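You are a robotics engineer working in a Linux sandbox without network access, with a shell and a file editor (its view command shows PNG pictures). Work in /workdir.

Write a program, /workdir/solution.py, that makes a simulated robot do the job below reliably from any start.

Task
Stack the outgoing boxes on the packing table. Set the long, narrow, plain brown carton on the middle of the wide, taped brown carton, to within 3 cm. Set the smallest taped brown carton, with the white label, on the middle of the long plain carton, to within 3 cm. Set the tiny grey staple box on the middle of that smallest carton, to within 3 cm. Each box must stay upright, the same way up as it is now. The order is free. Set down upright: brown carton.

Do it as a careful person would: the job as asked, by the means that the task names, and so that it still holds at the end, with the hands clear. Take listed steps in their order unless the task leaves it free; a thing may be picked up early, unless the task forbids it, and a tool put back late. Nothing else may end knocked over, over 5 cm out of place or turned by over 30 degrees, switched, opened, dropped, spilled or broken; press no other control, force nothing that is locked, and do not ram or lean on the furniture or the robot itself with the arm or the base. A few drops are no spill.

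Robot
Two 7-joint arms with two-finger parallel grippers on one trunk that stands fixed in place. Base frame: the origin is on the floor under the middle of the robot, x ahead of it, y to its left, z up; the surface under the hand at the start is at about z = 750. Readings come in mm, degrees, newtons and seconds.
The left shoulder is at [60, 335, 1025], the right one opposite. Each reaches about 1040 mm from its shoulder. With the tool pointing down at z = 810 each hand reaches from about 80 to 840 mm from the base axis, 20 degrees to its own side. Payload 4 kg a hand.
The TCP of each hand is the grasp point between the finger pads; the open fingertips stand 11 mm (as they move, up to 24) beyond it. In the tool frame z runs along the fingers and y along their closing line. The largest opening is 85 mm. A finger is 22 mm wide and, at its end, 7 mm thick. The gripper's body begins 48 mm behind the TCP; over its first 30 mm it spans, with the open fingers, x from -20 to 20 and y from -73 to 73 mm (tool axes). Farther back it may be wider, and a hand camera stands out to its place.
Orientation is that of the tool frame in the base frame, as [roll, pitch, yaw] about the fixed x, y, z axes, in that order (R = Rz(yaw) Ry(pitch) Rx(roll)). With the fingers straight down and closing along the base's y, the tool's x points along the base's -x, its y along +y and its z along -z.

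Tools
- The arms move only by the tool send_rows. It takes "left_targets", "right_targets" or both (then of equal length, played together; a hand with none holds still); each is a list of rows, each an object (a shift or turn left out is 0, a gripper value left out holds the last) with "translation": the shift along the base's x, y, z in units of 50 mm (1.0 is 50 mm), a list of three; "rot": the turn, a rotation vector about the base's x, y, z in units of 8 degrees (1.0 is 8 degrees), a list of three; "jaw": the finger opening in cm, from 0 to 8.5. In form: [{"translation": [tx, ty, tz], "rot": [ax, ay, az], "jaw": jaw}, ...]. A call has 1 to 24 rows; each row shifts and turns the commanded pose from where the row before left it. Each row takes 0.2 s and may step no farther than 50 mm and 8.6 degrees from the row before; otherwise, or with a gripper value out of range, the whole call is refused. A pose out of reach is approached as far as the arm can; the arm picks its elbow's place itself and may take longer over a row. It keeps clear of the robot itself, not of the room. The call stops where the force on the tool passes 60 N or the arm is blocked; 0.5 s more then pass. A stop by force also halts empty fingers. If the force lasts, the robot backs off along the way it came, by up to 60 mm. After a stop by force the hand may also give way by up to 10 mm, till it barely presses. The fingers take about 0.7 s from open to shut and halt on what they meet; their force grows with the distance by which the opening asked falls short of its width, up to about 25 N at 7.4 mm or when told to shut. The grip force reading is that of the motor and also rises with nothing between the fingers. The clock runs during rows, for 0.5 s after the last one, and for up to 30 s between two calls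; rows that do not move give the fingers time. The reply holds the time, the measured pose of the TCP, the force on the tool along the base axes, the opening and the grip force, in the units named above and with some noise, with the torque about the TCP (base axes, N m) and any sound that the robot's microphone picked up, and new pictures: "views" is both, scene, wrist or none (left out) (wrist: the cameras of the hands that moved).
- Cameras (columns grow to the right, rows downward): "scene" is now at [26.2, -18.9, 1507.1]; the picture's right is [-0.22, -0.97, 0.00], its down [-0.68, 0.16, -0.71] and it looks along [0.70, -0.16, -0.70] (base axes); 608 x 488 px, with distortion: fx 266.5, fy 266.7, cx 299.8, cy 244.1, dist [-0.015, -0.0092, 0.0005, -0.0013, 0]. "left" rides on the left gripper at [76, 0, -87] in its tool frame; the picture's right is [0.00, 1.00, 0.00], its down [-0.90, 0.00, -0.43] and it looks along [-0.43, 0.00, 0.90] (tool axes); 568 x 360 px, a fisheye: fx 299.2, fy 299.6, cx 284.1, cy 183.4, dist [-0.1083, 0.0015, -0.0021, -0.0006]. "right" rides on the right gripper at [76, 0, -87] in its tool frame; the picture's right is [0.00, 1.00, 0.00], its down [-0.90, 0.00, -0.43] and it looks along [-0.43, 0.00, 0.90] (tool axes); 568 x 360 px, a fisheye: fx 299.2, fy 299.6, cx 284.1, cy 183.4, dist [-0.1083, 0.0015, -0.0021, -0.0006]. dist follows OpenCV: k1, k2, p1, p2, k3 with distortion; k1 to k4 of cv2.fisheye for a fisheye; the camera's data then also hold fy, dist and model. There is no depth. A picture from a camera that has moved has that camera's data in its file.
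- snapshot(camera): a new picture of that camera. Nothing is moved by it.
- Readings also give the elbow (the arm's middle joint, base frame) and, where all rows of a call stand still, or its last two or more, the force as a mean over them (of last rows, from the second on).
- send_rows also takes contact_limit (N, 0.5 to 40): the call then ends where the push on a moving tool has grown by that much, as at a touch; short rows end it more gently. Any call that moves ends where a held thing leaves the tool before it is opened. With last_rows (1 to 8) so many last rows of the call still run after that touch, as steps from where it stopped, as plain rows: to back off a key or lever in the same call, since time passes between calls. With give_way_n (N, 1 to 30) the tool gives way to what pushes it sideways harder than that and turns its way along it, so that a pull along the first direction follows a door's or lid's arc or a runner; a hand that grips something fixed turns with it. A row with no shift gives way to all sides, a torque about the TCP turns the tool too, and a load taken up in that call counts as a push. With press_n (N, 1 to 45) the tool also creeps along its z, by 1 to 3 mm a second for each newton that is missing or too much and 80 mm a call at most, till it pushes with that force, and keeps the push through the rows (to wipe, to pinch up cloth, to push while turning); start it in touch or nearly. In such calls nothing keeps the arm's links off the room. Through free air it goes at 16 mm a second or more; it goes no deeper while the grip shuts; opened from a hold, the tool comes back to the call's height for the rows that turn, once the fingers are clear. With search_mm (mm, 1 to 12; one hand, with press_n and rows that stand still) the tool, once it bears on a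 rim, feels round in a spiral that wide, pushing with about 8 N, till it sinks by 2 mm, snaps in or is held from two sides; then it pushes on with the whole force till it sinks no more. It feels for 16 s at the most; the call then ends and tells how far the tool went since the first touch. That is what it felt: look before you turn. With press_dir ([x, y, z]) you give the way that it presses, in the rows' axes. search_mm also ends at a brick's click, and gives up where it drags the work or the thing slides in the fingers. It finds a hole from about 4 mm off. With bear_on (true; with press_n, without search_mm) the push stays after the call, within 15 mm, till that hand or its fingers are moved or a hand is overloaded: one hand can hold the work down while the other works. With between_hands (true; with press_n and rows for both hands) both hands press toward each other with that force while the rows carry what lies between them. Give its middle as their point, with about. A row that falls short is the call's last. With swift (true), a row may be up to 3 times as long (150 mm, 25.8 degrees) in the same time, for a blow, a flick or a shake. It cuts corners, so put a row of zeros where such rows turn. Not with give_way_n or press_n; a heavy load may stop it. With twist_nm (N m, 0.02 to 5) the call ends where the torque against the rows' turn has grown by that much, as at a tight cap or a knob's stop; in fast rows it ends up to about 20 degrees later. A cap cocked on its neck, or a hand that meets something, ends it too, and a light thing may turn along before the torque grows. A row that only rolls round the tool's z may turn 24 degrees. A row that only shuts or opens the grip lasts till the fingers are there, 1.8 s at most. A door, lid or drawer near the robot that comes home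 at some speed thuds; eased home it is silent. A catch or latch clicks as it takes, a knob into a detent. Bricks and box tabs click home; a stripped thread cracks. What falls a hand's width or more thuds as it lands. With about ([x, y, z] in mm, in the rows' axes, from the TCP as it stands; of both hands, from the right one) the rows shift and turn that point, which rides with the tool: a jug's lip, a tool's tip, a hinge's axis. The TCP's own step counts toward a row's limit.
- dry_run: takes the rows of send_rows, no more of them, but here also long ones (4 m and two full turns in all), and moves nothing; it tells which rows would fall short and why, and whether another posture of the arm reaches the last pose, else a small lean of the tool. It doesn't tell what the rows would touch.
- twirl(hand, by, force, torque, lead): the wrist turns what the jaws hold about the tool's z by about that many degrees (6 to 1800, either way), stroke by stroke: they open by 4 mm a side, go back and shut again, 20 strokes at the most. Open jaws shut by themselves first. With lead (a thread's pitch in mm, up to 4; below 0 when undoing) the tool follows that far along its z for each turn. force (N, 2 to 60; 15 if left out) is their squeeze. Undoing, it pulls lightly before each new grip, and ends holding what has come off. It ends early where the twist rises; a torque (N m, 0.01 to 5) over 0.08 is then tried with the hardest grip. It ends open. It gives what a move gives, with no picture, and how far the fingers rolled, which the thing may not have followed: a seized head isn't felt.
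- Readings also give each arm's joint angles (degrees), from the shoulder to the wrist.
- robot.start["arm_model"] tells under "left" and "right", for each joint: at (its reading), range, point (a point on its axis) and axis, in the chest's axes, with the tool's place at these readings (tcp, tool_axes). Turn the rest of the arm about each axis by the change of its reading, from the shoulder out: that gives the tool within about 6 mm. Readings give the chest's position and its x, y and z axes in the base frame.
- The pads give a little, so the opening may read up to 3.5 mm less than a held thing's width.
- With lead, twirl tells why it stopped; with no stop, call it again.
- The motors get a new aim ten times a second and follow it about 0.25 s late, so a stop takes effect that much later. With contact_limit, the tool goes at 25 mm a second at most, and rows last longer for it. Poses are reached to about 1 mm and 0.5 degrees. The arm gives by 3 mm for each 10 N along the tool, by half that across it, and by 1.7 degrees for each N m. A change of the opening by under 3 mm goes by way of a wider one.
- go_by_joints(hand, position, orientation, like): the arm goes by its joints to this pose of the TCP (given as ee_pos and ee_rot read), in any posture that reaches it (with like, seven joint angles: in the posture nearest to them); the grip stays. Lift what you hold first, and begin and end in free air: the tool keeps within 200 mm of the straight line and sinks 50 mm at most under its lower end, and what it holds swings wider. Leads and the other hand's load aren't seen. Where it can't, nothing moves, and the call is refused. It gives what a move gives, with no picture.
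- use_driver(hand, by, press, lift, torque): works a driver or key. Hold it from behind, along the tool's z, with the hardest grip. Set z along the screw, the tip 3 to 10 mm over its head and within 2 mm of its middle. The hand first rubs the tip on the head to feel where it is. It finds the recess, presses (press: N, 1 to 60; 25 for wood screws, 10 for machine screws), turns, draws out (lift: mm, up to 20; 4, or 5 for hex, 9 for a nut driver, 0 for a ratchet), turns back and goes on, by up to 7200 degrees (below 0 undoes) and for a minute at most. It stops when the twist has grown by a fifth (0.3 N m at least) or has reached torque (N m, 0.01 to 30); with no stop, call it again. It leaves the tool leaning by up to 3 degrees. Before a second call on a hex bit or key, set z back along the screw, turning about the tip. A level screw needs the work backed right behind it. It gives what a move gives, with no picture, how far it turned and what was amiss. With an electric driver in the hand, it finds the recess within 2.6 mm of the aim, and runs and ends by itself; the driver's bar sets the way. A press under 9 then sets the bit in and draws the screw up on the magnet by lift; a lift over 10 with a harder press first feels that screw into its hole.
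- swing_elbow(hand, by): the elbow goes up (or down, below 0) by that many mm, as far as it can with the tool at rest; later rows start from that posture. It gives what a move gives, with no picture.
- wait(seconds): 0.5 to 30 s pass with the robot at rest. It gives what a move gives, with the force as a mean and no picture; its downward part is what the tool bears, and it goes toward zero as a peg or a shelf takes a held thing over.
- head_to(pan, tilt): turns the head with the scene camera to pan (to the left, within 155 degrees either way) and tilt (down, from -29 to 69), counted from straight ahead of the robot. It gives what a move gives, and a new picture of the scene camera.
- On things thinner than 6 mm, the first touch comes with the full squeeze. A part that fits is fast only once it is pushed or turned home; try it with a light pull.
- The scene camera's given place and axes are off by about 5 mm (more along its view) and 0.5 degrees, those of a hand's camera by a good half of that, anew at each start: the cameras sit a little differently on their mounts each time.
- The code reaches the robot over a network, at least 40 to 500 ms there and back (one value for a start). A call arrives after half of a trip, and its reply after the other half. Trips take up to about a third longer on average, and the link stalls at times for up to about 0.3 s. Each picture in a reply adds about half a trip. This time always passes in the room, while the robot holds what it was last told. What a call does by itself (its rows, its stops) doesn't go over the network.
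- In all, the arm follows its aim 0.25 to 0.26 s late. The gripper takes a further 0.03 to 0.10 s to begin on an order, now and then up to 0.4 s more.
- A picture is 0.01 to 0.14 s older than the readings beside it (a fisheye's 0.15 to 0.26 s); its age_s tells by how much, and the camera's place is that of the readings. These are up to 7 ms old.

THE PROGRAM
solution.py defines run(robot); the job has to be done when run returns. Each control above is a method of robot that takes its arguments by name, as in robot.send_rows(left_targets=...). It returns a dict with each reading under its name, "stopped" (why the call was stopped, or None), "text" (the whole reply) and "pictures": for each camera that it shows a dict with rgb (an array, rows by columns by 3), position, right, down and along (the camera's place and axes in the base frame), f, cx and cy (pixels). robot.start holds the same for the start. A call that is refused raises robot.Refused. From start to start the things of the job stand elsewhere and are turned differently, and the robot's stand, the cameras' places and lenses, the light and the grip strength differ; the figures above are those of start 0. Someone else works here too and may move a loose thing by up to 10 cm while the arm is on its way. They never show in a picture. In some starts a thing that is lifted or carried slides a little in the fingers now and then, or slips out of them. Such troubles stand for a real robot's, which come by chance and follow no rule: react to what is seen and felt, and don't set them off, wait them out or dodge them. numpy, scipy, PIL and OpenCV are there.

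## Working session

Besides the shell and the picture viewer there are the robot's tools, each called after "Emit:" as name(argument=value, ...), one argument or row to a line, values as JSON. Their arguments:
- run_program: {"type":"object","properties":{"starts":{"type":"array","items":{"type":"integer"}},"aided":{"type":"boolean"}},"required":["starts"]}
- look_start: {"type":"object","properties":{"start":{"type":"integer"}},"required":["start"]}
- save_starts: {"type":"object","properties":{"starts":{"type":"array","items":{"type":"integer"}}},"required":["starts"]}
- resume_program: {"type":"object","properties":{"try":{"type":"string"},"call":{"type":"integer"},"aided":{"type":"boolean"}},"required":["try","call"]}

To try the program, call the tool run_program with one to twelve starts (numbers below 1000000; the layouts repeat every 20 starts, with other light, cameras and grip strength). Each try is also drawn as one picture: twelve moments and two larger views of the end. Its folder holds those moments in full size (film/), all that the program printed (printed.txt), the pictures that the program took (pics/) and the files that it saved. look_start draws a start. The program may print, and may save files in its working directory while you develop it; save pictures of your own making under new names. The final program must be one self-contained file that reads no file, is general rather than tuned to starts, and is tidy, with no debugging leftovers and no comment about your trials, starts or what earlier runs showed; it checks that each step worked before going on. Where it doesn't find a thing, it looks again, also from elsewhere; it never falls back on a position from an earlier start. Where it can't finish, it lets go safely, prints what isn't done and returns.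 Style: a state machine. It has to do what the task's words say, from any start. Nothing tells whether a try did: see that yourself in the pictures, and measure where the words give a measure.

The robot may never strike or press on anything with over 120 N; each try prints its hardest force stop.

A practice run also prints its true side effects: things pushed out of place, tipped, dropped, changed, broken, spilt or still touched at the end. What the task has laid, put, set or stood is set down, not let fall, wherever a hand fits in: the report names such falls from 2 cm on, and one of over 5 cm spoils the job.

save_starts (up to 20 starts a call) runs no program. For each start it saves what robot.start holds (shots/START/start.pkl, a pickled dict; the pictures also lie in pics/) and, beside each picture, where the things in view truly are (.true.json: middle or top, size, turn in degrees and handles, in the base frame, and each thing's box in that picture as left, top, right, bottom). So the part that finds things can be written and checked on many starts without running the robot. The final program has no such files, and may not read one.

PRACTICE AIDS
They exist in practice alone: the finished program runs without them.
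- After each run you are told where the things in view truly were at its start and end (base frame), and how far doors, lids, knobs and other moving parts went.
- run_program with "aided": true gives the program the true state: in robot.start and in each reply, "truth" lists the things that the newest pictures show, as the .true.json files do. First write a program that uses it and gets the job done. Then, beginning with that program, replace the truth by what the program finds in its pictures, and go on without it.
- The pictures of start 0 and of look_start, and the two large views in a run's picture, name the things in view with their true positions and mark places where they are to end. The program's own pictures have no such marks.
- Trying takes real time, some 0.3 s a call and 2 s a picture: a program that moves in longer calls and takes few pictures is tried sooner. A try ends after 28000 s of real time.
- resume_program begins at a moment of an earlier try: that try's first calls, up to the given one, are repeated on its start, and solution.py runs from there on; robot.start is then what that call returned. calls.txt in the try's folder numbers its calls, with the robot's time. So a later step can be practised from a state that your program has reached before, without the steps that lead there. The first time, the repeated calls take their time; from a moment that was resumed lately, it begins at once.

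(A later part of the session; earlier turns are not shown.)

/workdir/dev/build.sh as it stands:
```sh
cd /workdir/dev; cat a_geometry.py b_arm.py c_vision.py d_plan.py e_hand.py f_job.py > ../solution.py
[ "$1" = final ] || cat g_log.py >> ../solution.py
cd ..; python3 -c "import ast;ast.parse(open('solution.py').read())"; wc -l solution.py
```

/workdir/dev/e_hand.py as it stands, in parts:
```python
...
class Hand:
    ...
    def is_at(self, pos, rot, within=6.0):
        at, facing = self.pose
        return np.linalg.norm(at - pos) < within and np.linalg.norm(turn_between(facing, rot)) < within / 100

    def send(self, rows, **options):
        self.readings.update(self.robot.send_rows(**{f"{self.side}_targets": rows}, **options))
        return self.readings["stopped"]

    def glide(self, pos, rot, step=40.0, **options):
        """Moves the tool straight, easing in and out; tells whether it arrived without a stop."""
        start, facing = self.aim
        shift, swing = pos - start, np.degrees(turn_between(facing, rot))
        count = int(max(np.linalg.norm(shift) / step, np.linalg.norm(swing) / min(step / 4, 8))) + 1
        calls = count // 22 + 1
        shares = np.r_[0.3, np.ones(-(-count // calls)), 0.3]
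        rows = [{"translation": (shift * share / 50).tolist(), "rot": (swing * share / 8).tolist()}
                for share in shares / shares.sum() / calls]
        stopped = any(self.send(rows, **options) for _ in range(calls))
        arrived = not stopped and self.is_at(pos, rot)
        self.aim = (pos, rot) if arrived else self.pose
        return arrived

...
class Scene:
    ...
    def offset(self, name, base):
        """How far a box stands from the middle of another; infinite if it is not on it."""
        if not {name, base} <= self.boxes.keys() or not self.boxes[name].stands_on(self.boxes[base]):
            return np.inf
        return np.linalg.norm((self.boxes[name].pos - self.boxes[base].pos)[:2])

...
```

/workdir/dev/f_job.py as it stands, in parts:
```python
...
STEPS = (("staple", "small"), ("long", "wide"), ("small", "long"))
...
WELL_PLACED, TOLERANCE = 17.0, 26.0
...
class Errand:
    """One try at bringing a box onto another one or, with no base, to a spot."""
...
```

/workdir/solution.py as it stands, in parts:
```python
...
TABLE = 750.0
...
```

```bash
cd /workdir; cat dev/f_job.py dev/g_log.py dev/events.py
```

```text
# ---------------------------------------------------------------- the job

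STEPS = (("staple", "small"), ("long", "wide"), ("small", "long"))
TITLES = {"wide": "wide carton", "long": "long carton", "small": "small carton", "staple": "staple box"}
WELL_PLACED, TOLERANCE = 17.0, 26.0
MAX_TRIES = 9
SEARCH_SPOTS = ((780, -120), (780, 140), (560, -330), (560, 330), (420, 0))


class State(Enum):
    PREPARE = auto()
    SURVEY = auto()
    LOOK_ELSEWHERE = auto()
    CHOOSE = auto()
    HOVER = auto()
    CLOSE_IN = auto()
    GRIP = auto()
    CARRY = auto()
    SET_DOWN = auto()
    LET_GO = auto()
    WITHDRAW = auto()
    REPORT = auto()


@dataclass
class Errand:
    """One try at bringing a box onto another one or, with no base, to a spot."""
    name: str
    base: str
    spot: np.ndarray
    riders: list
    hand: Hand = None
    grasp: Grasp = None
    posture: np.ndarray = None
    origin: np.ndarray = None
    rounds: int = 0


class Job:
    """The state machine: each state is the method of its name, which returns the next state."""

    def __init__(self, robot):
        self.robot, self.readings = robot, dict(robot.start)
        self.hands = [Hand(robot, side, self.readings) for side in HANDS]
        self.scene = Scene(robot, self.hands)
        self.tries = dict.fromkeys(SIZES, 0)
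        self.failed_grasps = {name: [] for name in SIZES}
        self.first_places, self.missing, self.fallen, self.errand = {}, set(), set(), None

    def run(self):
        state = State.PREPARE
        while state is not None:
            state = getattr(self, state.name.lower())()

    @property
    def box(self):
        return self.scene.boxes[self.errand.name]

    @property
    def goal(self):
        if self.errand.base is None:
            return self.errand.spot
        base = self.scene.boxes[self.errand.base]
        return np.r_[base.pos[:2], base.top + self.box.half[2]]

    def planner(self, hand, margin=0.0):
        other, = (each for each in self.hands if each is not hand)
        return Planner(hand.arm, self.scene.boxes, other.balls(), margin)

    def prepare(self):
        self.readings.update(self.robot.head_to(pan=0, tilt=50))
        for hand in self.hands:
            hand.go_home()
        return State.SURVEY

    def survey(self):
        self.scene.look()
        self.missing = SIZES.keys() - self.scene.seen
        return State.LOOK_ELSEWHERE if self.missing else State.CHOOSE

    def look_elsewhere(self):
        """Holds a hand camera over the missing boxes' last places, then over the rest of the table."""
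        last_places = [box.pos[:2] for box in map(self.scene.last_known, self.missing) if box]
        for spot in (*last_places, *SEARCH_SPOTS):
            spot = np.r_[spot, 0.0]
            hand = min(self.hands, key=lambda each: np.linalg.norm(each.arm.shoulder - spot))
            heading = unit((spot - hand.arm.shoulder) * [1, 1, 0])
            if hand.look_out(spot - 130 * heading + 1150 * UP, heading, 35):
                self.scene.look()
                self.missing -= self.scene.seen
            hand.go_home()
            if not self.missing:
                break
        for name in self.missing & self.scene.boxes.keys():
            self.scene.lose(name)
        return State.CHOOSE

    def choose(self):
        """Takes up the first step that is not done and can be done."""
        boxes = self.scene.boxes
        self.first_places = {name: box.pos for name, box in boxes.items()} | self.first_places
        for name, base in STEPS:
            if not {name, base} <= boxes.keys():
                continue
            lenient = self.tries[name] > 2 or boxes[base].foot > TABLE + 20 and name == "staple"
            in_the_way = name == "long" and "small" in boxes and boxes["small"].foot > TABLE + 20
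            limit = TOLERANCE if lenient or in_the_way else WELL_PLACED
            if self.scene.offset(name, base) < limit and name not in self.fallen:
                continue
            if in_the_way:
                name, base = "small", None
            self.errand = Errand(name, base, self.first_places[name], self.scene.riders(name))
            if self.tries[name] < MAX_TRIES and self.plan():
                self.tries[name] += 1
                return State.HOVER
        return State.REPORT

    def plan(self):
        """Picks the hand and the grasp for the errand, with less room to spare only if it must."""
        errand = self.errand
        for margin in (5.0, 1.0):
            plans = [(*self.planner(hand, margin).best_grasp(
                self.box, self.goal, errand.riders, self.failed_grasps[errand.name]), hand) for hand in self.hands]
            cost, errand.grasp, errand.posture, errand.hand = min(plans, key=lambda plan: plan[0])
            if np.isfinite(cost):
                return True
        return False

    def grasp_failed(self):
        self.failed_grasps[self.errand.name].append(self.box.rot @ self.errand.grasp.axes)

    def hover(self):
        hand, grasp = self.errand.hand, self.errand.grasp
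        standoff = grasp.tool_pose(self.box.pos, self.box.rot, grasp.standoff)
        if not hand.swing(*self.planner(hand).hover_pose(*standoff), self.errand.posture):
            self.grasp_failed()
            return State.WITHDRAW
        hand.jaws(grasp.opening)
        return State.CLOSE_IN

    def close_in(self):
        """Looks and steps up to the box, until a look from close by finds it before the fingers."""
        errand = self.errand
        hand, grasp = errand.hand, errand.grasp
        errand.rounds += 1
        self.scene.look()
        if errand.name not in self.scene.seen or errand.rounds > 5:
            return State.WITHDRAW
        if not self.planner(hand).can_fetch(hand.joints, self.box, grasp, self.goal, errand.riders):
            return State.WITHDRAW
        standoff = grasp.tool_pose(self.box.pos, self.box.rot, grasp.standoff)
        was_close = errand.rounds > 1 and hand.is_at(*standoff, within=18)
        if not hand.glide(*standoff, step=25, contact_limit=10):
            self.grasp_failed()
            return State.WITHDRAW
        return State.GRIP if was_close else State.CLOSE_IN

    def grip(self):
        errand = self.errand
        hand, grasp = errand.hand, errand.grasp
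        pos, rot = grasp.tool_pose(self.box.pos, self.box.rot)
        aside = rot[:, 1] * (0, 4, -4)[len(self.failed_grasps[errand.name]) % 3] * (errand.name == "small")
        hand.glide(*grasp.tool_pose(self.box.pos + aside, self.box.rot, 45), step=25, contact_limit=5)
        hand.glide(pos + aside, rot, step=12, contact_limit=5)
        if not (hand.is_at(pos + aside, rot) and hand.grip(grasp.width, GRIP_FORCE[errand.name])):
            self.grasp_failed()
            return State.LET_GO
        errand.origin, errand.rounds = self.box.pos, 0
        return State.CARRY

    def keeps_hold(self):
        """Follows the held box with the hand's pose; one that has slipped out is expected below it."""
        hand, grasp = self.errand.hand, self.errand.grasp
        pos, rot = grasp.box_pose(*hand.pose)
        level = turn(UP, Box(self.errand.name, pos, rot).yaw)
        if hand.still_holds():
            self.scene.move(self.errand.name, pos, level)
            return True
        self.scene.move(self.errand.name, np.r_[pos[:2], TABLE + self.box.half[2]], level)
        for name in (self.errand.name, *self.errand.riders):
            self.scene.lose(name)
        self.fallen.add(self.errand.name)
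        return False

    def check_slide(self):
        """Measures the box in the hand and allows for it if it has slid in the fingers."""
        errand, box = self.errand, self.box
        views, others = self.scene.views, self.scene.others(box.name)
        found = measure(views, refine(views, box, others, (12, 6), lift=True), others)
        slide = (found.box.pos - box.pos) * [1, 1, 0]
        if found.score > GOOD_FIT and np.linalg.norm(slide) > max(found.error, 10):
            errand.grasp = replace(errand.grasp, offset=errand.grasp.offset - slide @ box.rot)
            self.scene.move(box.name, box.pos + slide, box.rot)

    def carry(self):
        """Lifts the box and brings it over the goal, until a look finds the goal right below it."""
        errand = self.errand
        hand, planner = errand.hand, self.planner(errand.hand)
        errand.rounds += 1
        (cost,), (swing,), (via,) = planner.carries(hand.joints, self.box, errand.grasp, self.goal, errand.riders)
        if errand.base is not None and (errand.rounds > 4 or not np.isfinite(cost)):
            errand.base, errand.spot, errand.rounds = None, errand.origin, 0
            return State.CARRY
        start = self.box
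        for pos, share in waypoints(start.pos, via, self.goal):
            hand.glide(*errand.grasp.tool_pose(pos, turn(UP, share * swing) @ start.rot), step=35)
            if not self.keeps_hold():
                return State.LET_GO
        self.scene.look(skip=(errand.name, *errand.riders))
        self.check_slide()
        above = np.linalg.norm((self.goal - self.box.pos)[:2]) < 20
        return State.SET_DOWN if above or errand.rounds > 5 else State.CARRY

    def set_down(self):
        """Lowers the box until something bears it."""
        errand = self.errand
        hand, grasp, rot = errand.hand, errand.grasp, self.box.rot
        hand.glide(*grasp.tool_pose(np.r_[self.goal[:2], self.box.pos[2]], rot), step=15)
        for _ in range(5):
            before = self.box.pos[2]
            unsupported = hand.glide(*grasp.tool_pose(self.goal - 10 * UP, rot), step=4, contact_limit=2.5)
            if not self.keeps_hold():
                return State.LET_GO
            if unsupported and errand.base is not None:
                return State.CARRY
            if self.box.pos[2] < self.goal[2] + 4 or self.box.pos[2] > before - 3:
                break
        self.scene.move(errand.name, np.r_[self.box.pos[:2], self.goal[2]], rot)
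        self.fallen.discard(errand.name)
        return State.LET_GO

    def let_go(self):
        hand, grasp = self.errand.hand, self.errand.grasp
        hand.jaws(grasp.opening)
        pos, rot = hand.pose
        hand.glide(pos - grasp.standoff * rot[:, 2], rot, step=20)
        self.scene.look()
        return State.WITHDRAW

    def withdraw(self):
        hand = self.errand.hand
        hand.glide(*self.planner(hand).hover_pose(*hand.pose))
        hand.go_home()
        return State.SURVEY

    def report(self):
        undone = [(name, base) for name, base in STEPS if self.scene.offset(name, base) > TOLERANCE]
        for name in sorted(self.missing):
            print(f"The {TITLES[name]} was not found.")
        for name, base in undone:
            print(f"Not done: the {TITLES[name]} is not on the middle of the {TITLES[base]}.")
        if not undone:
            print("Done: the boxes are stacked.")


def run(robot):
    Job(robot).run()


# ======== development logging only
import pickle, time, traceback
np.set_printoptions(precision=0, suppress=True, linewidth=250)
LOG = open('log.txt', 'w')
def log(*a): print(*a, file=LOG, flush=True)
def truth_of(things):
    out = {}
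    for t in things:
        if 'size' not in t: continue
        k = {205: 'long', 190: 'wide', 120: 'small', 40: 'staple'}.get(int(max(t['size'])))
        if k: out[k] = t
    return out
class Spy:
    def __init__(s, robot):
        s.r = robot; s.start = robot.start; s.Refused = robot.Refused; s.pics = {}; s.truth = []; s.n = 0; s.seen = {}
    def __getattr__(s, name):
        f = getattr(s.r, name)
        def call(**kw):
            try: rep = f(**kw)
            except s.r.Refused as e:
                log('   REFUSED', name, e); raise
            if name == 'snapshot':
                if kw['camera'] == 'scene': s.pics, s.truth = {}, []
                s.pics.update(rep['pictures']); s.truth += rep.get('truth', [])
            else:
                h = kw.get('hand') or ('left' if 'left_targets' in kw else 'right')
                txt = ' '.join(l for l in rep['text'].split('\n') if 'heard' in l)
                log('   %5.1f' % rep['time_s'], name[:4], h[0], *[rep[h + k] for k in ('_ee_pos', '_contact_force', '_opening', '_grasp_force')], (rep['stopped'] or '')[:110], txt[:80])
            for k, t in truth_of(rep.get('truth', [])).items():
                v = np.r_[t['centre'], t['yaw'], t['tilt']]
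                if k not in s.seen or np.abs(v - s.seen[k]).max() > 2.5:
                    s.seen[k] = v; log('      true', k, v)
            return rep
        return call
_look, _accept = Scene.look, Scene.accept
def look(self, skip=()):
    t0 = time.process_time(); self.line = ''
    _look(self, skip)
    s = self.robot
    d = {k: v for k, v in self.hands[0].readings.items() if k not in ('pictures', 'text')}
    d['pictures'] = {c: {**{k: v for k, v in p.items() if k != 'rgb'}, 'png': cv2.imencode('.png', p['rgb'])[1]} for c, p in s.pics.items()}
    d['truth'] = s.truth; d['tag'] = s.tag; d['belief'] = {n: (b.pos, b.rot) for n, b in self.boxes.items()}
    pickle.dump(d, open('look_%02d.pkl' % s.n, 'wb'))
    log('   look %02d' % s.n, self.line, 'cpu %.1f' % (time.process_time() - t0)); s.n += 1
def accept(self, found):
    _accept(self, found)
    if found.box is None: self.line += '| none '; return
    n = found.box.name; T = truth_of(self.robot.truth)
    self.line += '| %s %s y%.0f q%.2f s%.0f ' % (n[:2], found.box.pos, found.box.yaw, found.score, min(found.error, 99))
    if n not in self.seen: self.line += 'UNSEEN '
    elif n in T:
        e = np.linalg.norm(self.boxes[n].pos - T[n]['centre']); self.line += ('e%.0f ' if e < 15 else 'WRONG%.0f ') % e
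Scene.look, Scene.accept = look, accept
def run(robot):
    spy = Spy(robot); job = Job(spy); state = State.PREPARE; path = []
    try:
        while state is not None:
            e = job.errand; spy.tag = state.name + (' ' + e.name if e else '')
            log(spy.tag, '' if not e or state != State.HOVER else '%s->%s %s pointing %s closing %s' % (e.name, e.base, e.hand.side, (job.box.rot @ e.grasp.axes)[:, 2].round(2).tolist(), (job.box.rot @ e.grasp.axes)[:, 1].round(2).tolist()))
            if state == State.HOVER: path.append(e.name + e.hand.side[0].upper())
            if state == State.LOOK_ELSEWHERE: path.append('elsewhere')
            state = getattr(job, state.name.lower())()
    except Exception:
        log(traceback.format_exc()); raise
    print(' '.join(path), ['%.0f' % job.scene.offset(*s) for s in STEPS])
import sys,re,glob
NORMAL=['HOVER','CLOSE_IN','CLOSE_IN','GRIP','CARRY','SET_DOWN','LET_GO','WITHDRAW','SURVEY','CHOOSE']
for d in sys.argv[1:]:
    L=open(d+'/log.txt').read().split('\n')
    idx=[i for i,l in enumerate(L) if l.startswith('HOVER')]+[len(L)]
    print('=====',d)
    for l in L[:idx[0]]:
        if 'WRONG' in l or 'UNSEEN' in l or 'REFUSED' in l: print(l[:250])
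    for n,(a,b) in enumerate(zip(idx,idx[1:])):
        seq=[l.split()[0] for l in L[a:b] if l[:1].isupper() and not l.startswith('REPORT')]
        again=b<len(L) and L[b].split()[1]==L[a].split()[1]
        flags=[l[:250] for l in L[a:b] if 'WRONG' in l or 'UNSEEN' in l or 'REFUSED' in l or 'heard' in l]
        if seq!=NORMAL or again or flags:
            print('  line',a,L[a][6:],'|',' '.join(seq[1:]) if seq!=NORMAL else 'normal')
            for f in flags: print('     ',f)
```

```bash
cd /workdir; python3 - <<'EOF'
import re
p='dev/f_job.py'; s=open(p).read()
old=s[s.index("        for name, base in STEPS:\n            if not {name, base} <= boxes.keys():"):s.index("            self.errand = Errand(")]
new='''        small_is_up = "small" in boxes and boxes["small"].foot > TABLE + 20
        for name, base in STEPS:
            if not {name, base} <= boxes.keys():
                continue
            hard_to_redo = self.tries[name] > 2 or (small_is_up and name != "small")
            placed = self.scene.offset(name, base) < (TOLERANCE if hard_to_redo else WELL_PLACED)
            if placed and name not in self.fallen:
                continue
            if name == "long" and small_is_up:
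                name, base = "small", None
'''
s=s.replace(old,new); open(p,'w').write(s)
p='dev/e_hand.py'; s=open(p).read()
s=s.replace('''        self.readings.update(self.robot.send_rows(**{f"{self.side}_targets": rows}, **options))
        return self.readings["stopped"]
''','''        """Plays rows; tells whether they ran to their end."""
        try:
            self.readings.update(self.robot.send_rows(**{f"{self.side}_targets": rows}, **options))
        except self.robot.Refused:
            return False
        return not self.readings["stopped"]
''')
s=s.replace('''        stopped = any(self.send(rows, **options) for _ in range(calls))
        arrived = not stopped and self.is_at(pos, rot)
''','''        arrived = all(self.send(rows, **options) for _ in range(calls)) and self.is_at(pos, rot)
''')
open(p,'w').write(s)
EOF
cp -r dev /tmp/dev_v1; sh dev/build.sh final; python3 -m pyflakes solution.py 2>&1 | head; tail -5 solution.py
```

```text
1057 solution.py
python3.13: No module named pyflakes
            print("Done: the boxes are stacked.")


def run(robot):
    Job(robot).run()
```

Emit:
run_program(
  starts=[100,101,102,103,104,105,106,107,108,109,110,111],
)

```text
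start 100: the program ran to its end; ended at 243 s after 99 calls; force stops 0; side effects: none; picture: runs/012_start100/film.png
truly, at the start (base frame, mm): open carton middle [441.0, 166.0, 807.0], turned -90.0 degrees; labelled carton middle [581.0, -61.0, 797.0], turned 99.0 degrees; labelled carton middle [445.0, -218.0, 780.0], turned -90.0 degrees; staple box middle [814.0, -188.0, 759.0], turned 177.0 degrees
truly, at the end (base frame, mm): open carton middle [583.0, -66.0, 902.0], turned -90.0 degrees; labelled carton middle [581.0, -61.0, 797.0], turned 99.0 degrees; labelled carton middle [580.0, -70.0, 989.0], turned -90.0 degrees; staple box middle [580.0, -72.0, 1028.0], turned 161.0 degrees
truly, parts that move: tape roll turns from 0 (shut) to 360 (open) degrees: 0 at the start, 0 to 0 on the way, 0 at the end
Done: the boxes are stacked.

start 101: the program ran to its end; ended at 229 s after 98 calls; force stops 0; side effects: none; picture: runs/012_start101/film.png
truly, at the start (base frame, mm): open carton middle [549.0, 206.0, 807.0], turned -90.0 degrees; labelled carton middle [532.0, -36.0, 797.0], turned 18.0 degrees; labelled carton middle [495.0, -280.0, 780.0], turned -90.0 degrees; staple box middle [776.0, -83.0, 759.0], turned -15.0 degrees
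truly, at the end (base frame, mm): open carton middle [534.0, -36.0, 902.0], turned -90.0 degrees; labelled carton middle [532.0, -36.0, 797.0], turned 18.0 degrees; labelled carton middle [533.0, -35.0, 989.0], turned -90.0 degrees; staple box middle [534.0, -32.0, 1028.0], turned -16.0 degrees
Done: the boxes are stacked.

start 102: the program ran to its end; ended at 456 s after 179 calls; force stops 0; side effects: none; picture: runs/012_start102/film.png
truly, at the start (base frame, mm): open carton middle [566.0, 186.0, 807.0], turned -90.0 degrees; labelled carton middle [524.0, -81.0, 797.0], turned 90.0 degrees; labelled carton middle [491.0, -269.0, 780.0], turned -90.0 degrees; staple box middle [852.0, -52.0, 759.0], turned 154.0 degrees; marker pen middle [760.0, -350.0, 759.0], turned -70.0 degrees
truly, at the end (base frame, mm): open carton middle [524.0, -81.0, 902.0], turned -93.0 degrees; labelled carton middle [524.0, -81.0, 797.0], turned 90.0 degrees; labelled carton middle [529.0, -73.0, 989.0], turned -90.0 degrees; staple box middle [532.0, -72.0, 1028.0], turned 158.0 degrees
Done: the boxes are stacked.

start 103: the program ran to its end; ended at 254 s after 99 calls; force stops 0; side effects: none; picture: runs/012_start103/film.png
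truly, at the start (base frame, mm): open carton middle [470.0, 221.0, 807.0], turned -90.0 degrees; labelled carton middle [540.0, 1.0, 797.0], turned -21.0 degrees; labelled carton middle [434.0, -286.0, 780.0], turned -90.0 degrees; staple box middle [800.0, 41.0, 759.0], turned 42.0 degrees
truly, at the end (base frame, mm): open carton middle [541.0, 2.0, 902.0], turned -90.0 degrees; labelled carton middle [540.0, 1.0, 797.0], turned -21.0 degrees; labelled carton middle [543.0, 5.0, 989.0], turned -90.0 degrees; staple box middle [544.0, 8.0, 1028.0], turned 72.0 degrees
Done: the boxes are stacked.

start 104: the program ran to its end; ended at 218 s after 100 calls; force stops 0; side effects: none; picture: runs/012_start104/film.png
truly, at the start (base frame, mm): open carton middle [568.0, 292.0, 807.0], turned -90.0 degrees; labelled carton middle [561.0, -116.0, 797.0], turned 92.0 degrees; labelled carton middle [435.0, -342.0, 780.0], turned -90.0 degrees; staple box middle [854.0, -70.0, 759.0], turned 85.0 degrees
truly, at the end (base frame, mm): open carton middle [561.0, -117.0, 902.0], turned -90.0 degrees; labelled carton middle [561.0, -116.0, 797.0], turned 92.0 degrees; labelled carton middle [563.0, -116.0, 989.0], turned -90.0 degrees; staple box middle [565.0, -116.0, 1028.0], turned 24.0 degrees
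Done: the boxes are stacked.

start 105: the program ran to its end; ended at 220 s after 99 calls; force stops 0; side effects: none; picture: runs/012_start105/film.png
truly, at the start (base frame, mm): open carton middle [386.0, 258.0, 807.0], turned -90.0 degrees; labelled carton middle [512.0, -27.0, 797.0], turned -15.0 degrees; labelled carton middle [426.0, -252.0, 780.0], turned -90.0 degrees; staple box middle [789.0, -28.0, 759.0], turned 115.0 degrees; marker pen middle [660.0, -300.0, 759.0], turned -70.0 degrees
truly, at the end (base frame, mm): open carton middle [514.0, -28.0, 902.0], turned -90.0 degrees; labelled carton middle [512.0, -27.0, 797.0], turned -15.0 degrees; labelled carton middle [513.0, -25.0, 989.0], turned -90.0 degrees; staple box middle [513.0, -24.0, 1028.0], turned 116.0 degrees
Done: the boxes are stacked.

start 106: the program ran to its end; ended at 315 s after 125 calls; force stops 0; side effects: none; picture: runs/012_start106/film.png
truly, at the start (base frame, mm): open carton middle [638.0, 416.0, 807.0], turned -90.0 degrees; labelled carton middle [563.0, 62.0, 797.0], turned -130.0 degrees; labelled carton middle [508.0, -347.0, 780.0], turned -90.0 degrees; staple box middle [776.0, -144.0, 759.0], turned 28.0 degrees
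truly, at the end (base frame, mm): open carton middle [567.0, 61.0, 902.0], turned -89.0 degrees; labelled carton middle [563.0, 62.0, 797.0], turned -130.0 degrees; labelled carton middle [572.0, 66.0, 989.0], turned -105.0 degrees; staple box middle [572.0, 65.0, 1028.0], turned 14.0 degrees
Done: the boxes are stacked.

start 107: the program ran to its end; ended at 244 s after 99 calls; force stops 0; side effects: none; picture: runs/012_start107/film.png
truly, at the start (base frame, mm): open carton middle [453.0, 359.0, 807.0], turned -90.0 degrees; labelled carton middle [551.0, 10.0, 797.0], turned 82.0 degrees; labelled carton middle [480.0, -187.0, 780.0], turned -90.0 degrees; staple box middle [734.0, -35.0, 759.0], turned 111.0 degrees
truly, at the end (base frame, mm): open carton middle [552.0, 10.0, 902.0], turned -90.0 degrees; labelled carton middle [551.0, 10.0, 797.0], turned 82.0 degrees; labelled carton middle [553.0, 5.0, 989.0], turned -90.0 degrees; staple box middle [558.0, 1.0, 1028.0], turned 111.0 degrees
Done: the boxes are stacked.

start 108: the program ran to its end; ended at 231 s after 100 calls; force stops 0; side effects: none; picture: runs/012_start108/film.png
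truly, at the start (base frame, mm): open carton middle [572.0, 130.0, 807.0], turned -90.0 degrees; labelled carton middle [577.0, -167.0, 797.0], turned 86.0 degrees; labelled carton middle [423.0, -201.0, 780.0], turned -90.0 degrees; staple box middle [742.0, 51.0, 759.0], turned 5.0 degrees; marker pen middle [710.0, -350.0, 759.0], turned -70.0 degrees
truly, at the end (base frame, mm): open carton middle [578.0, -160.0, 902.0], turned -90.0 degrees; labelled carton middle [577.0, -167.0, 797.0], turned 86.0 degrees; labelled carton middle [575.0, -162.0, 989.0], turned -90.0 degrees; staple box middle [573.0, -158.0, 1028.0], turned 5.0 degrees
Done: the boxes are stacked.

start 109: the program ran to its end; ended at 253 s after 100 calls; force stops 0; side effects: none; picture: runs/012_start109/film.png
truly, at the start (base frame, mm): open carton middle [484.0, 321.0, 807.0], turned -90.0 degrees; labelled carton middle [538.0, 57.0, 797.0], turned 91.0 degrees; labelled carton middle [510.0, -272.0, 780.0], turned -90.0 degrees; staple box middle [663.0, 10.0, 759.0], turned -21.0 degrees
truly, at the end (base frame, mm): open carton middle [544.0, 52.0, 902.0], turned -90.0 degrees; labelled carton middle [538.0, 57.0, 797.0], turned 91.0 degrees; labelled carton middle [556.0, 55.0, 989.0], turned -105.0 degrees; staple box middle [559.0, 57.0, 1028.0], turned -26.0 degrees
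Done: the boxes are stacked.

start 110: the program ran to its end; ended at 269 s after 99 calls; force stops 0; side effects: none; picture: runs/012_start110/film.png
truly, at the start (base frame, mm): open carton middle [512.0, 433.0, 807.0], turned -90.0 degrees; labelled carton middle [543.0, -20.0, 797.0], turned 18.0 degrees; labelled carton middle [513.0, -211.0, 780.0], turned -90.0 degrees; staple box middle [712.0, 45.0, 759.0], turned -166.0 degrees
truly, at the end (base frame, mm): open carton middle [543.0, -21.0, 902.0], turned -105.0 degrees; labelled carton middle [543.0, -20.0, 797.0], turned 18.0 degrees; labelled carton middle [546.0, -24.0, 989.0], turned -90.0 degrees; staple box middle [545.0, -22.0, 1028.0], turned -165.0 degrees
Done: the boxes are stacked.

start 111: the program ran to its end; ended at 236 s after 98 calls; force stops 0; side effects: none; picture: runs/012_start111/film.png
truly, at the start (base frame, mm): open carton middle [480.0, 165.0, 807.0], turned -90.0 degrees; labelled carton middle [574.0, -93.0, 797.0], turned -116.0 degrees; labelled carton middle [543.0, -337.0, 780.0], turned -90.0 degrees; staple box middle [836.0, -101.0, 759.0], turned 161.0 degrees
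truly, at the end (base frame, mm): open carton middle [579.0, -91.0, 902.0], turned -90.0 degrees; labelled carton middle [574.0, -93.0, 797.0], turned -116.0 degrees; labelled carton middle [580.0, -94.0, 989.0], turned -90.0 degrees; staple box middle [578.0, -96.0, 1028.0], turned 160.0 degrees
Done: the boxes are stacked.
```

View /workdir/runs/012_start102/film.png

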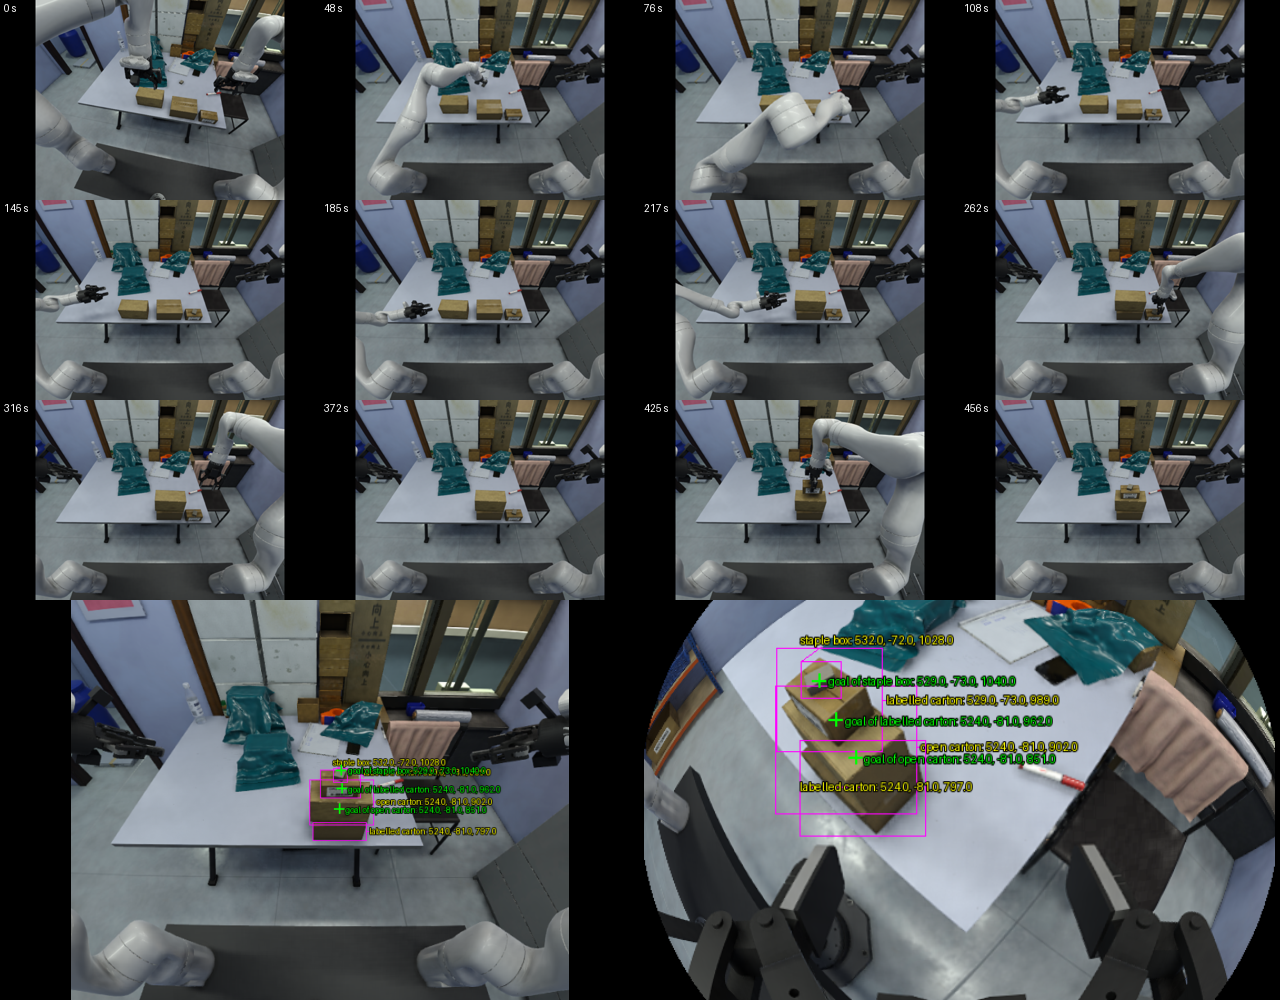

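```bash
cd /workdir; cp solution.py /tmp/solution_v1.py; cp -r dev dev_v1; ls runs/012_start102; cut -c1-170 runs/012_start102/calls.txt | sed -n 1,180p | grep -v snapshot | cut -c1-120 | head -130
```

```text
calls.txt
film
film.png
pics
printed.txt
solution.py
1 1.3 s head_to
2 5.6 s go_by_joints
3 10.7 s go_by_joints
7 34.7 s go_by_joints
8 35.8 s send_rows
12 47.4 s send_rows
16 54.0 s send_rows
17 55.6 s send_rows
18 58.4 s send_rows
19 60.4 s send_rows
20 61.5 s send_rows
21 63.8 s send_rows
22 66.5 s send_rows
23 68.9 s send_rows
27 75.6 s send_rows
28 78.2 s send_rows
29 79.5 s send_rows
30 81.4 s send_rows
34 90.1 s send_rows
35 97.8 s go_by_joints
39 108.0 s go_by_joints
40 109.2 s send_rows
44 123.3 s send_rows
48 132.4 s send_rows
49 135.1 s send_rows
50 137.8 s send_rows
51 139.2 s send_rows
52 141.3 s send_rows
53 142.7 s send_rows
54 144.8 s send_rows
58 154.2 s send_rows
59 158.0 s go_by_joints
63 171.3 s go_by_joints
64 172.3 s send_rows
68 185.1 s send_rows
72 193.1 s send_rows
73 195.8 s send_rows
74 198.5 s send_rows
75 199.9 s send_rows
76 202.0 s send_rows
77 204.8 s send_rows
81 210.6 s send_rows
82 213.4 s send_rows
83 214.7 s send_rows
84 216.9 s send_rows
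88 225.4 s send_rows
89 228.8 s go_by_joints
93 246.7 s go_by_joints
94 247.6 s send_rows
98 261.8 s send_rows
102 267.8 s send_rows
103 269.7 s send_rows
104 272.4 s send_rows
105 273.5 s send_rows
106 274.8 s send_rows
107 277.3 s send_rows
108 278.4 s send_rows
109 280.3 s send_rows
113 286.2 s send_rows
114 296.8 s go_by_joints
118 314.5 s go_by_joints
119 315.6 s send_rows
123 328.6 s send_rows
127 335.8 s send_rows
128 337.4 s send_rows
129 340.1 s send_rows
130 342.0 s send_rows
131 342.9 s send_rows
132 344.4 s send_rows
133 345.7 s send_rows
137 351.5 s send_rows
138 354.4 s send_rows
139 355.7 s send_rows
140 357.6 s send_rows
144 365.3 s send_rows
145 372.1 s go_by_joints
149 388.9 s go_by_joints
150 390.3 s send_rows
154 405.8 s send_rows
158 412.8 s send_rows
159 414.6 s send_rows
160 417.3 s send_rows
161 418.6 s send_rows
162 419.8 s send_rows
163 422.6 s send_rows
164 425.1 s send_rows
168 429.6 s send_rows
169 433.2 s send_rows
170 434.4 s send_rows
171 436.3 s send_rows
175 443.5 s send_rows
176 454.9 s go_by_joints
```

```bash
cd /workdir; sh dev/build.sh
```

```text
1124 solution.py
```

Emit:
run_program(
  starts=[212,213,214,215,216,217,218,219,220,221,222,223],
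  aided=true,
)

```text
start 212: the program ran to its end; ended at 233 s after 99 calls; force stops 0; side effects: none; picture: runs/013_start212/film.png
truly, at the start (base frame, mm): open carton middle [397.0, 346.0, 807.0], turned -90.0 degrees; labelled carton middle [485.0, 60.0, 797.0], turned 132.0 degrees; labelled carton middle [430.0, -166.0, 780.0], turned -90.0 degrees; staple box middle [713.0, 55.0, 759.0], turned -72.0 degrees; marker pen middle [660.0, -300.0, 759.0], turned -70.0 degrees
truly, at the end (base frame, mm): open carton middle [488.0, 59.0, 902.0], turned -90.0 degrees; labelled carton middle [485.0, 60.0, 797.0], turned 132.0 degrees; labelled carton middle [490.0, 46.0, 989.0], turned -90.0 degrees; staple box middle [492.0, 47.0, 1028.0], turned -71.0 degrees
Done: the boxes are stacked.
stapleL longL smallR ['3', '4', '12']

start 213: the program ran to its end; ended at 234 s after 99 calls; force stops 0; side effects: none; picture: runs/013_start213/film.png
truly, at the start (base frame, mm): open carton middle [557.0, 382.0, 807.0], turned -90.0 degrees; labelled carton middle [633.0, -54.0, 797.0], turned 177.0 degrees; labelled carton middle [440.0, -146.0, 780.0], turned -90.0 degrees; staple box middle [735.0, 92.0, 759.0], turned 54.0 degrees
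truly, at the end (base frame, mm): open carton middle [632.0, -57.0, 902.0], turned -90.0 degrees; labelled carton middle [633.0, -54.0, 797.0], turned 177.0 degrees; labelled carton middle [631.0, -62.0, 989.0], turned -105.0 degrees; staple box middle [629.0, -63.0, 1028.0], turned 38.0 degrees
Done: the boxes are stacked.
stapleL longL smallR ['3', '3', '3']

start 214: the program ran to its end; ended at 354 s after 143 calls; force stops 0; side effects: none; picture: runs/013_start214/film.png
truly, at the start (base frame, mm): open carton middle [625.0, 386.0, 807.0], turned -90.0 degrees; labelled carton middle [673.0, -98.0, 797.0], turned -172.0 degrees; labelled carton middle [557.0, -306.0, 780.0], turned -90.0 degrees; staple box middle [854.0, -33.0, 759.0], turned -150.0 degrees
truly, at the end (base frame, mm): open carton middle [676.0, -98.0, 902.0], turned -90.0 degrees; labelled carton middle [675.0, -98.0, 797.0], turned -172.0 degrees; labelled carton middle [675.0, -96.0, 989.0], turned -135.0 degrees; staple box middle [673.0, -97.0, 1028.0], turned -176.0 degrees
Done: the boxes are stacked.
stapleR stapleR stapleL longL smallR ['3', '5', '2']

start 215: the program ran to its end; ended at 200 s after 100 calls; force stops 0; side effects: none; picture: runs/013_start215/film.png
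truly, at the start (base frame, mm): open carton middle [482.0, 391.0, 807.0], turned -90.0 degrees; labelled carton middle [639.0, -11.0, 797.0], turned -7.0 degrees; labelled carton middle [461.0, -131.0, 780.0], turned -90.0 degrees; staple box middle [824.0, -95.0, 759.0], turned -116.0 degrees
truly, at the end (base frame, mm): open carton middle [638.0, -9.0, 902.0], turned -90.0 degrees; labelled carton middle [639.0, -11.0, 797.0], turned -7.0 degrees; labelled carton middle [637.0, -19.0, 989.0], turned -105.0 degrees; staple box middle [637.0, -17.0, 1028.0], turned -116.0 degrees
Done: the boxes are stacked.
stapleR longL smallR ['2', '4', '10']

start 216: the program ran to its end; ended at 235 s after 107 calls; force stops 0; side effects: none; picture: runs/013_start216/film.png
truly, at the start (base frame, mm): open carton middle [497.0, 394.0, 807.0], turned -90.0 degrees; labelled carton middle [620.0, -71.0, 797.0], turned 10.0 degrees; labelled carton middle [523.0, -323.0, 780.0], turned -90.0 degrees; staple box middle [886.0, -71.0, 759.0], turned -63.0 degrees
truly, at the end (base frame, mm): open carton middle [621.0, -69.0, 902.0], turned -85.0 degrees; labelled carton middle [620.0, -71.0, 797.0], turned 10.0 degrees; labelled carton middle [619.0, -70.0, 989.0], turned -104.0 degrees; staple box middle [619.0, -70.0, 1028.0], turned -77.0 degrees
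Done: the boxes are stacked.
stapleR longL smallR ['2', '3', '1']

start 217: the program ran to its end; ended at 217 s after 100 calls; force stops 0; side effects: none; picture: runs/013_start217/film.png
truly, at the start (base frame, mm): open carton middle [479.0, 140.0, 807.0], turned -90.0 degrees; labelled carton middle [618.0, -171.0, 797.0], turned -167.0 degrees; labelled carton middle [587.0, -379.0, 780.0], turned -90.0 degrees; staple box middle [771.0, -131.0, 759.0], turned 27.0 degrees
truly, at the end (base frame, mm): open carton middle [622.0, -170.0, 902.0], turned -90.0 degrees; labelled carton middle [618.0, -171.0, 797.0], turned -167.0 degrees; labelled carton middle [620.0, -167.0, 989.0], turned -90.0 degrees; staple box middle [620.0, -171.0, 1028.0], turned 26.0 degrees
Done: the boxes are stacked.
stapleR longL smallR ['10', '4', '9']

start 218: the program ran to its end; ended at 240 s after 103 calls; force stops 0; side effects: none; picture: runs/013_start218/film.png
truly, at the start (base frame, mm): open carton middle [510.0, 356.0, 807.0], turned -90.0 degrees; labelled carton middle [478.0, -60.0, 797.0], turned 158.0 degrees; labelled carton middle [442.0, -343.0, 780.0], turned -90.0 degrees; staple box middle [744.0, -143.0, 759.0], turned 95.0 degrees; marker pen middle [710.0, -350.0, 759.0], turned -70.0 degrees
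truly, at the end (base frame, mm): open carton middle [482.0, -53.0, 902.0], turned -108.0 degrees; labelled carton middle [478.0, -60.0, 797.0], turned 158.0 degrees; labelled carton middle [486.0, -48.0, 989.0], turned -90.0 degrees; staple box middle [484.0, -48.0, 1028.0], turned 95.0 degrees
Done: the boxes are stacked.
stapleR longL smallR ['3', '3', '6']

start 219: the program ran to its end; ended at 230 s after 103 calls; force stops 0; side effects: none; picture: runs/013_start219/film.png
truly, at the start (base frame, mm): open carton middle [571.0, 451.0, 807.0], turned -90.0 degrees; labelled carton middle [609.0, -8.0, 797.0], turned 171.0 degrees; labelled carton middle [464.0, -243.0, 780.0], turned -90.0 degrees; staple box middle [785.0, -91.0, 759.0], turned -31.0 degrees
truly, at the end (base frame, mm): open carton middle [610.0, -7.0, 902.0], turned -97.0 degrees; labelled carton middle [609.0, -8.0, 797.0], turned 171.0 degrees; labelled carton middle [609.0, -8.0, 989.0], turned -90.0 degrees; staple box middle [608.0, -9.0, 1028.0], turned -31.0 degrees
Done: the boxes are stacked.
stapleR longL smallL ['7', '1', '4']

start 220: the program ran to its end; ended at 235 s after 100 calls; force stops 0; side effects: none; picture: runs/013_start220/film.png
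truly, at the start (base frame, mm): open carton middle [441.0, 166.0, 807.0], turned -90.0 degrees; labelled carton middle [581.0, -61.0, 797.0], turned 99.0 degrees; labelled carton middle [445.0, -218.0, 780.0], turned -90.0 degrees; staple box middle [814.0, -188.0, 759.0], turned 177.0 degrees
truly, at the end (base frame, mm): open carton middle [583.0, -57.0, 902.0], turned -90.0 degrees; labelled carton middle [581.0, -61.0, 797.0], turned 99.0 degrees; labelled carton middle [587.0, -52.0, 989.0], turned -90.0 degrees; staple box middle [587.0, -51.0, 1028.0], turned 177.0 degrees
truly, parts that move: tape roll turns from 0 (shut) to 360 (open) degrees: 0 at the start, 0 to 0 on the way, 0 at the end
Done: the boxes are stacked.
stapleR longL smallR ['3', '3', '8']

start 221: the program ran to its end; ended at 225 s after 98 calls; force stops 0; side effects: none; picture: runs/013_start221/film.png
truly, at the start (base frame, mm): open carton middle [549.0, 206.0, 807.0], turned -90.0 degrees; labelled carton middle [532.0, -36.0, 797.0], turned 18.0 degrees; labelled carton middle [495.0, -280.0, 780.0], turned -90.0 degrees; staple box middle [776.0, -83.0, 759.0], turned -15.0 degrees
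truly, at the end (base frame, mm): open carton middle [532.0, -34.0, 902.0], turned -90.0 degrees; labelled carton middle [532.0, -36.0, 797.0], turned 18.0 degrees; labelled carton middle [534.0, -34.0, 989.0], turned -90.0 degrees; staple box middle [532.0, -32.0, 1028.0], turned -15.0 degrees
Done: the boxes are stacked.
stapleR longL smallR ['7', '3', '6']

start 222: the program ran to its end; ended at 236 s after 104 calls; force stops 0; side effects: none; picture: runs/013_start222/film.png
truly, at the start (base frame, mm): open carton middle [566.0, 186.0, 807.0], turned -90.0 degrees; labelled carton middle [524.0, -81.0, 797.0], turned 90.0 degrees; labelled carton middle [491.0, -269.0, 780.0], turned -90.0 degrees; staple box middle [852.0, -52.0, 759.0], turned 154.0 degrees
truly, at the end (base frame, mm): open carton middle [525.0, -90.0, 902.0], turned -100.0 degrees; labelled carton middle [524.0, -81.0, 797.0], turned 90.0 degrees; labelled carton middle [527.0, -91.0, 989.0], turned -90.0 degrees; staple box middle [526.0, -93.0, 1028.0], turned 153.0 degrees
Done: the boxes are stacked.
stapleL longL smallR ['10', '14', '2']

start 223: the program ran to its end; ended at 216 s after 100 calls; force stops 0; side effects: none; picture: runs/013_start223/film.png
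truly, at the start (base frame, mm): open carton middle [470.0, 221.0, 807.0], turned -90.0 degrees; labelled carton middle [540.0, 1.0, 797.0], turned -21.0 degrees; labelled carton middle [434.0, -286.0, 780.0], turned -90.0 degrees; staple box middle [800.0, 41.0, 759.0], turned 42.0 degrees
truly, at the end (base frame, mm): open carton middle [542.0, -3.0, 902.0], turned -90.0 degrees; labelled carton middle [540.0, 1.0, 797.0], turned -21.0 degrees; labelled carton middle [544.0, -4.0, 989.0], turned -90.0 degrees; staple box middle [544.0, -7.0, 1028.0], turned 72.0 degrees
Done: the boxes are stacked.
stapleR longL smallR ['2', '3', '5']
```

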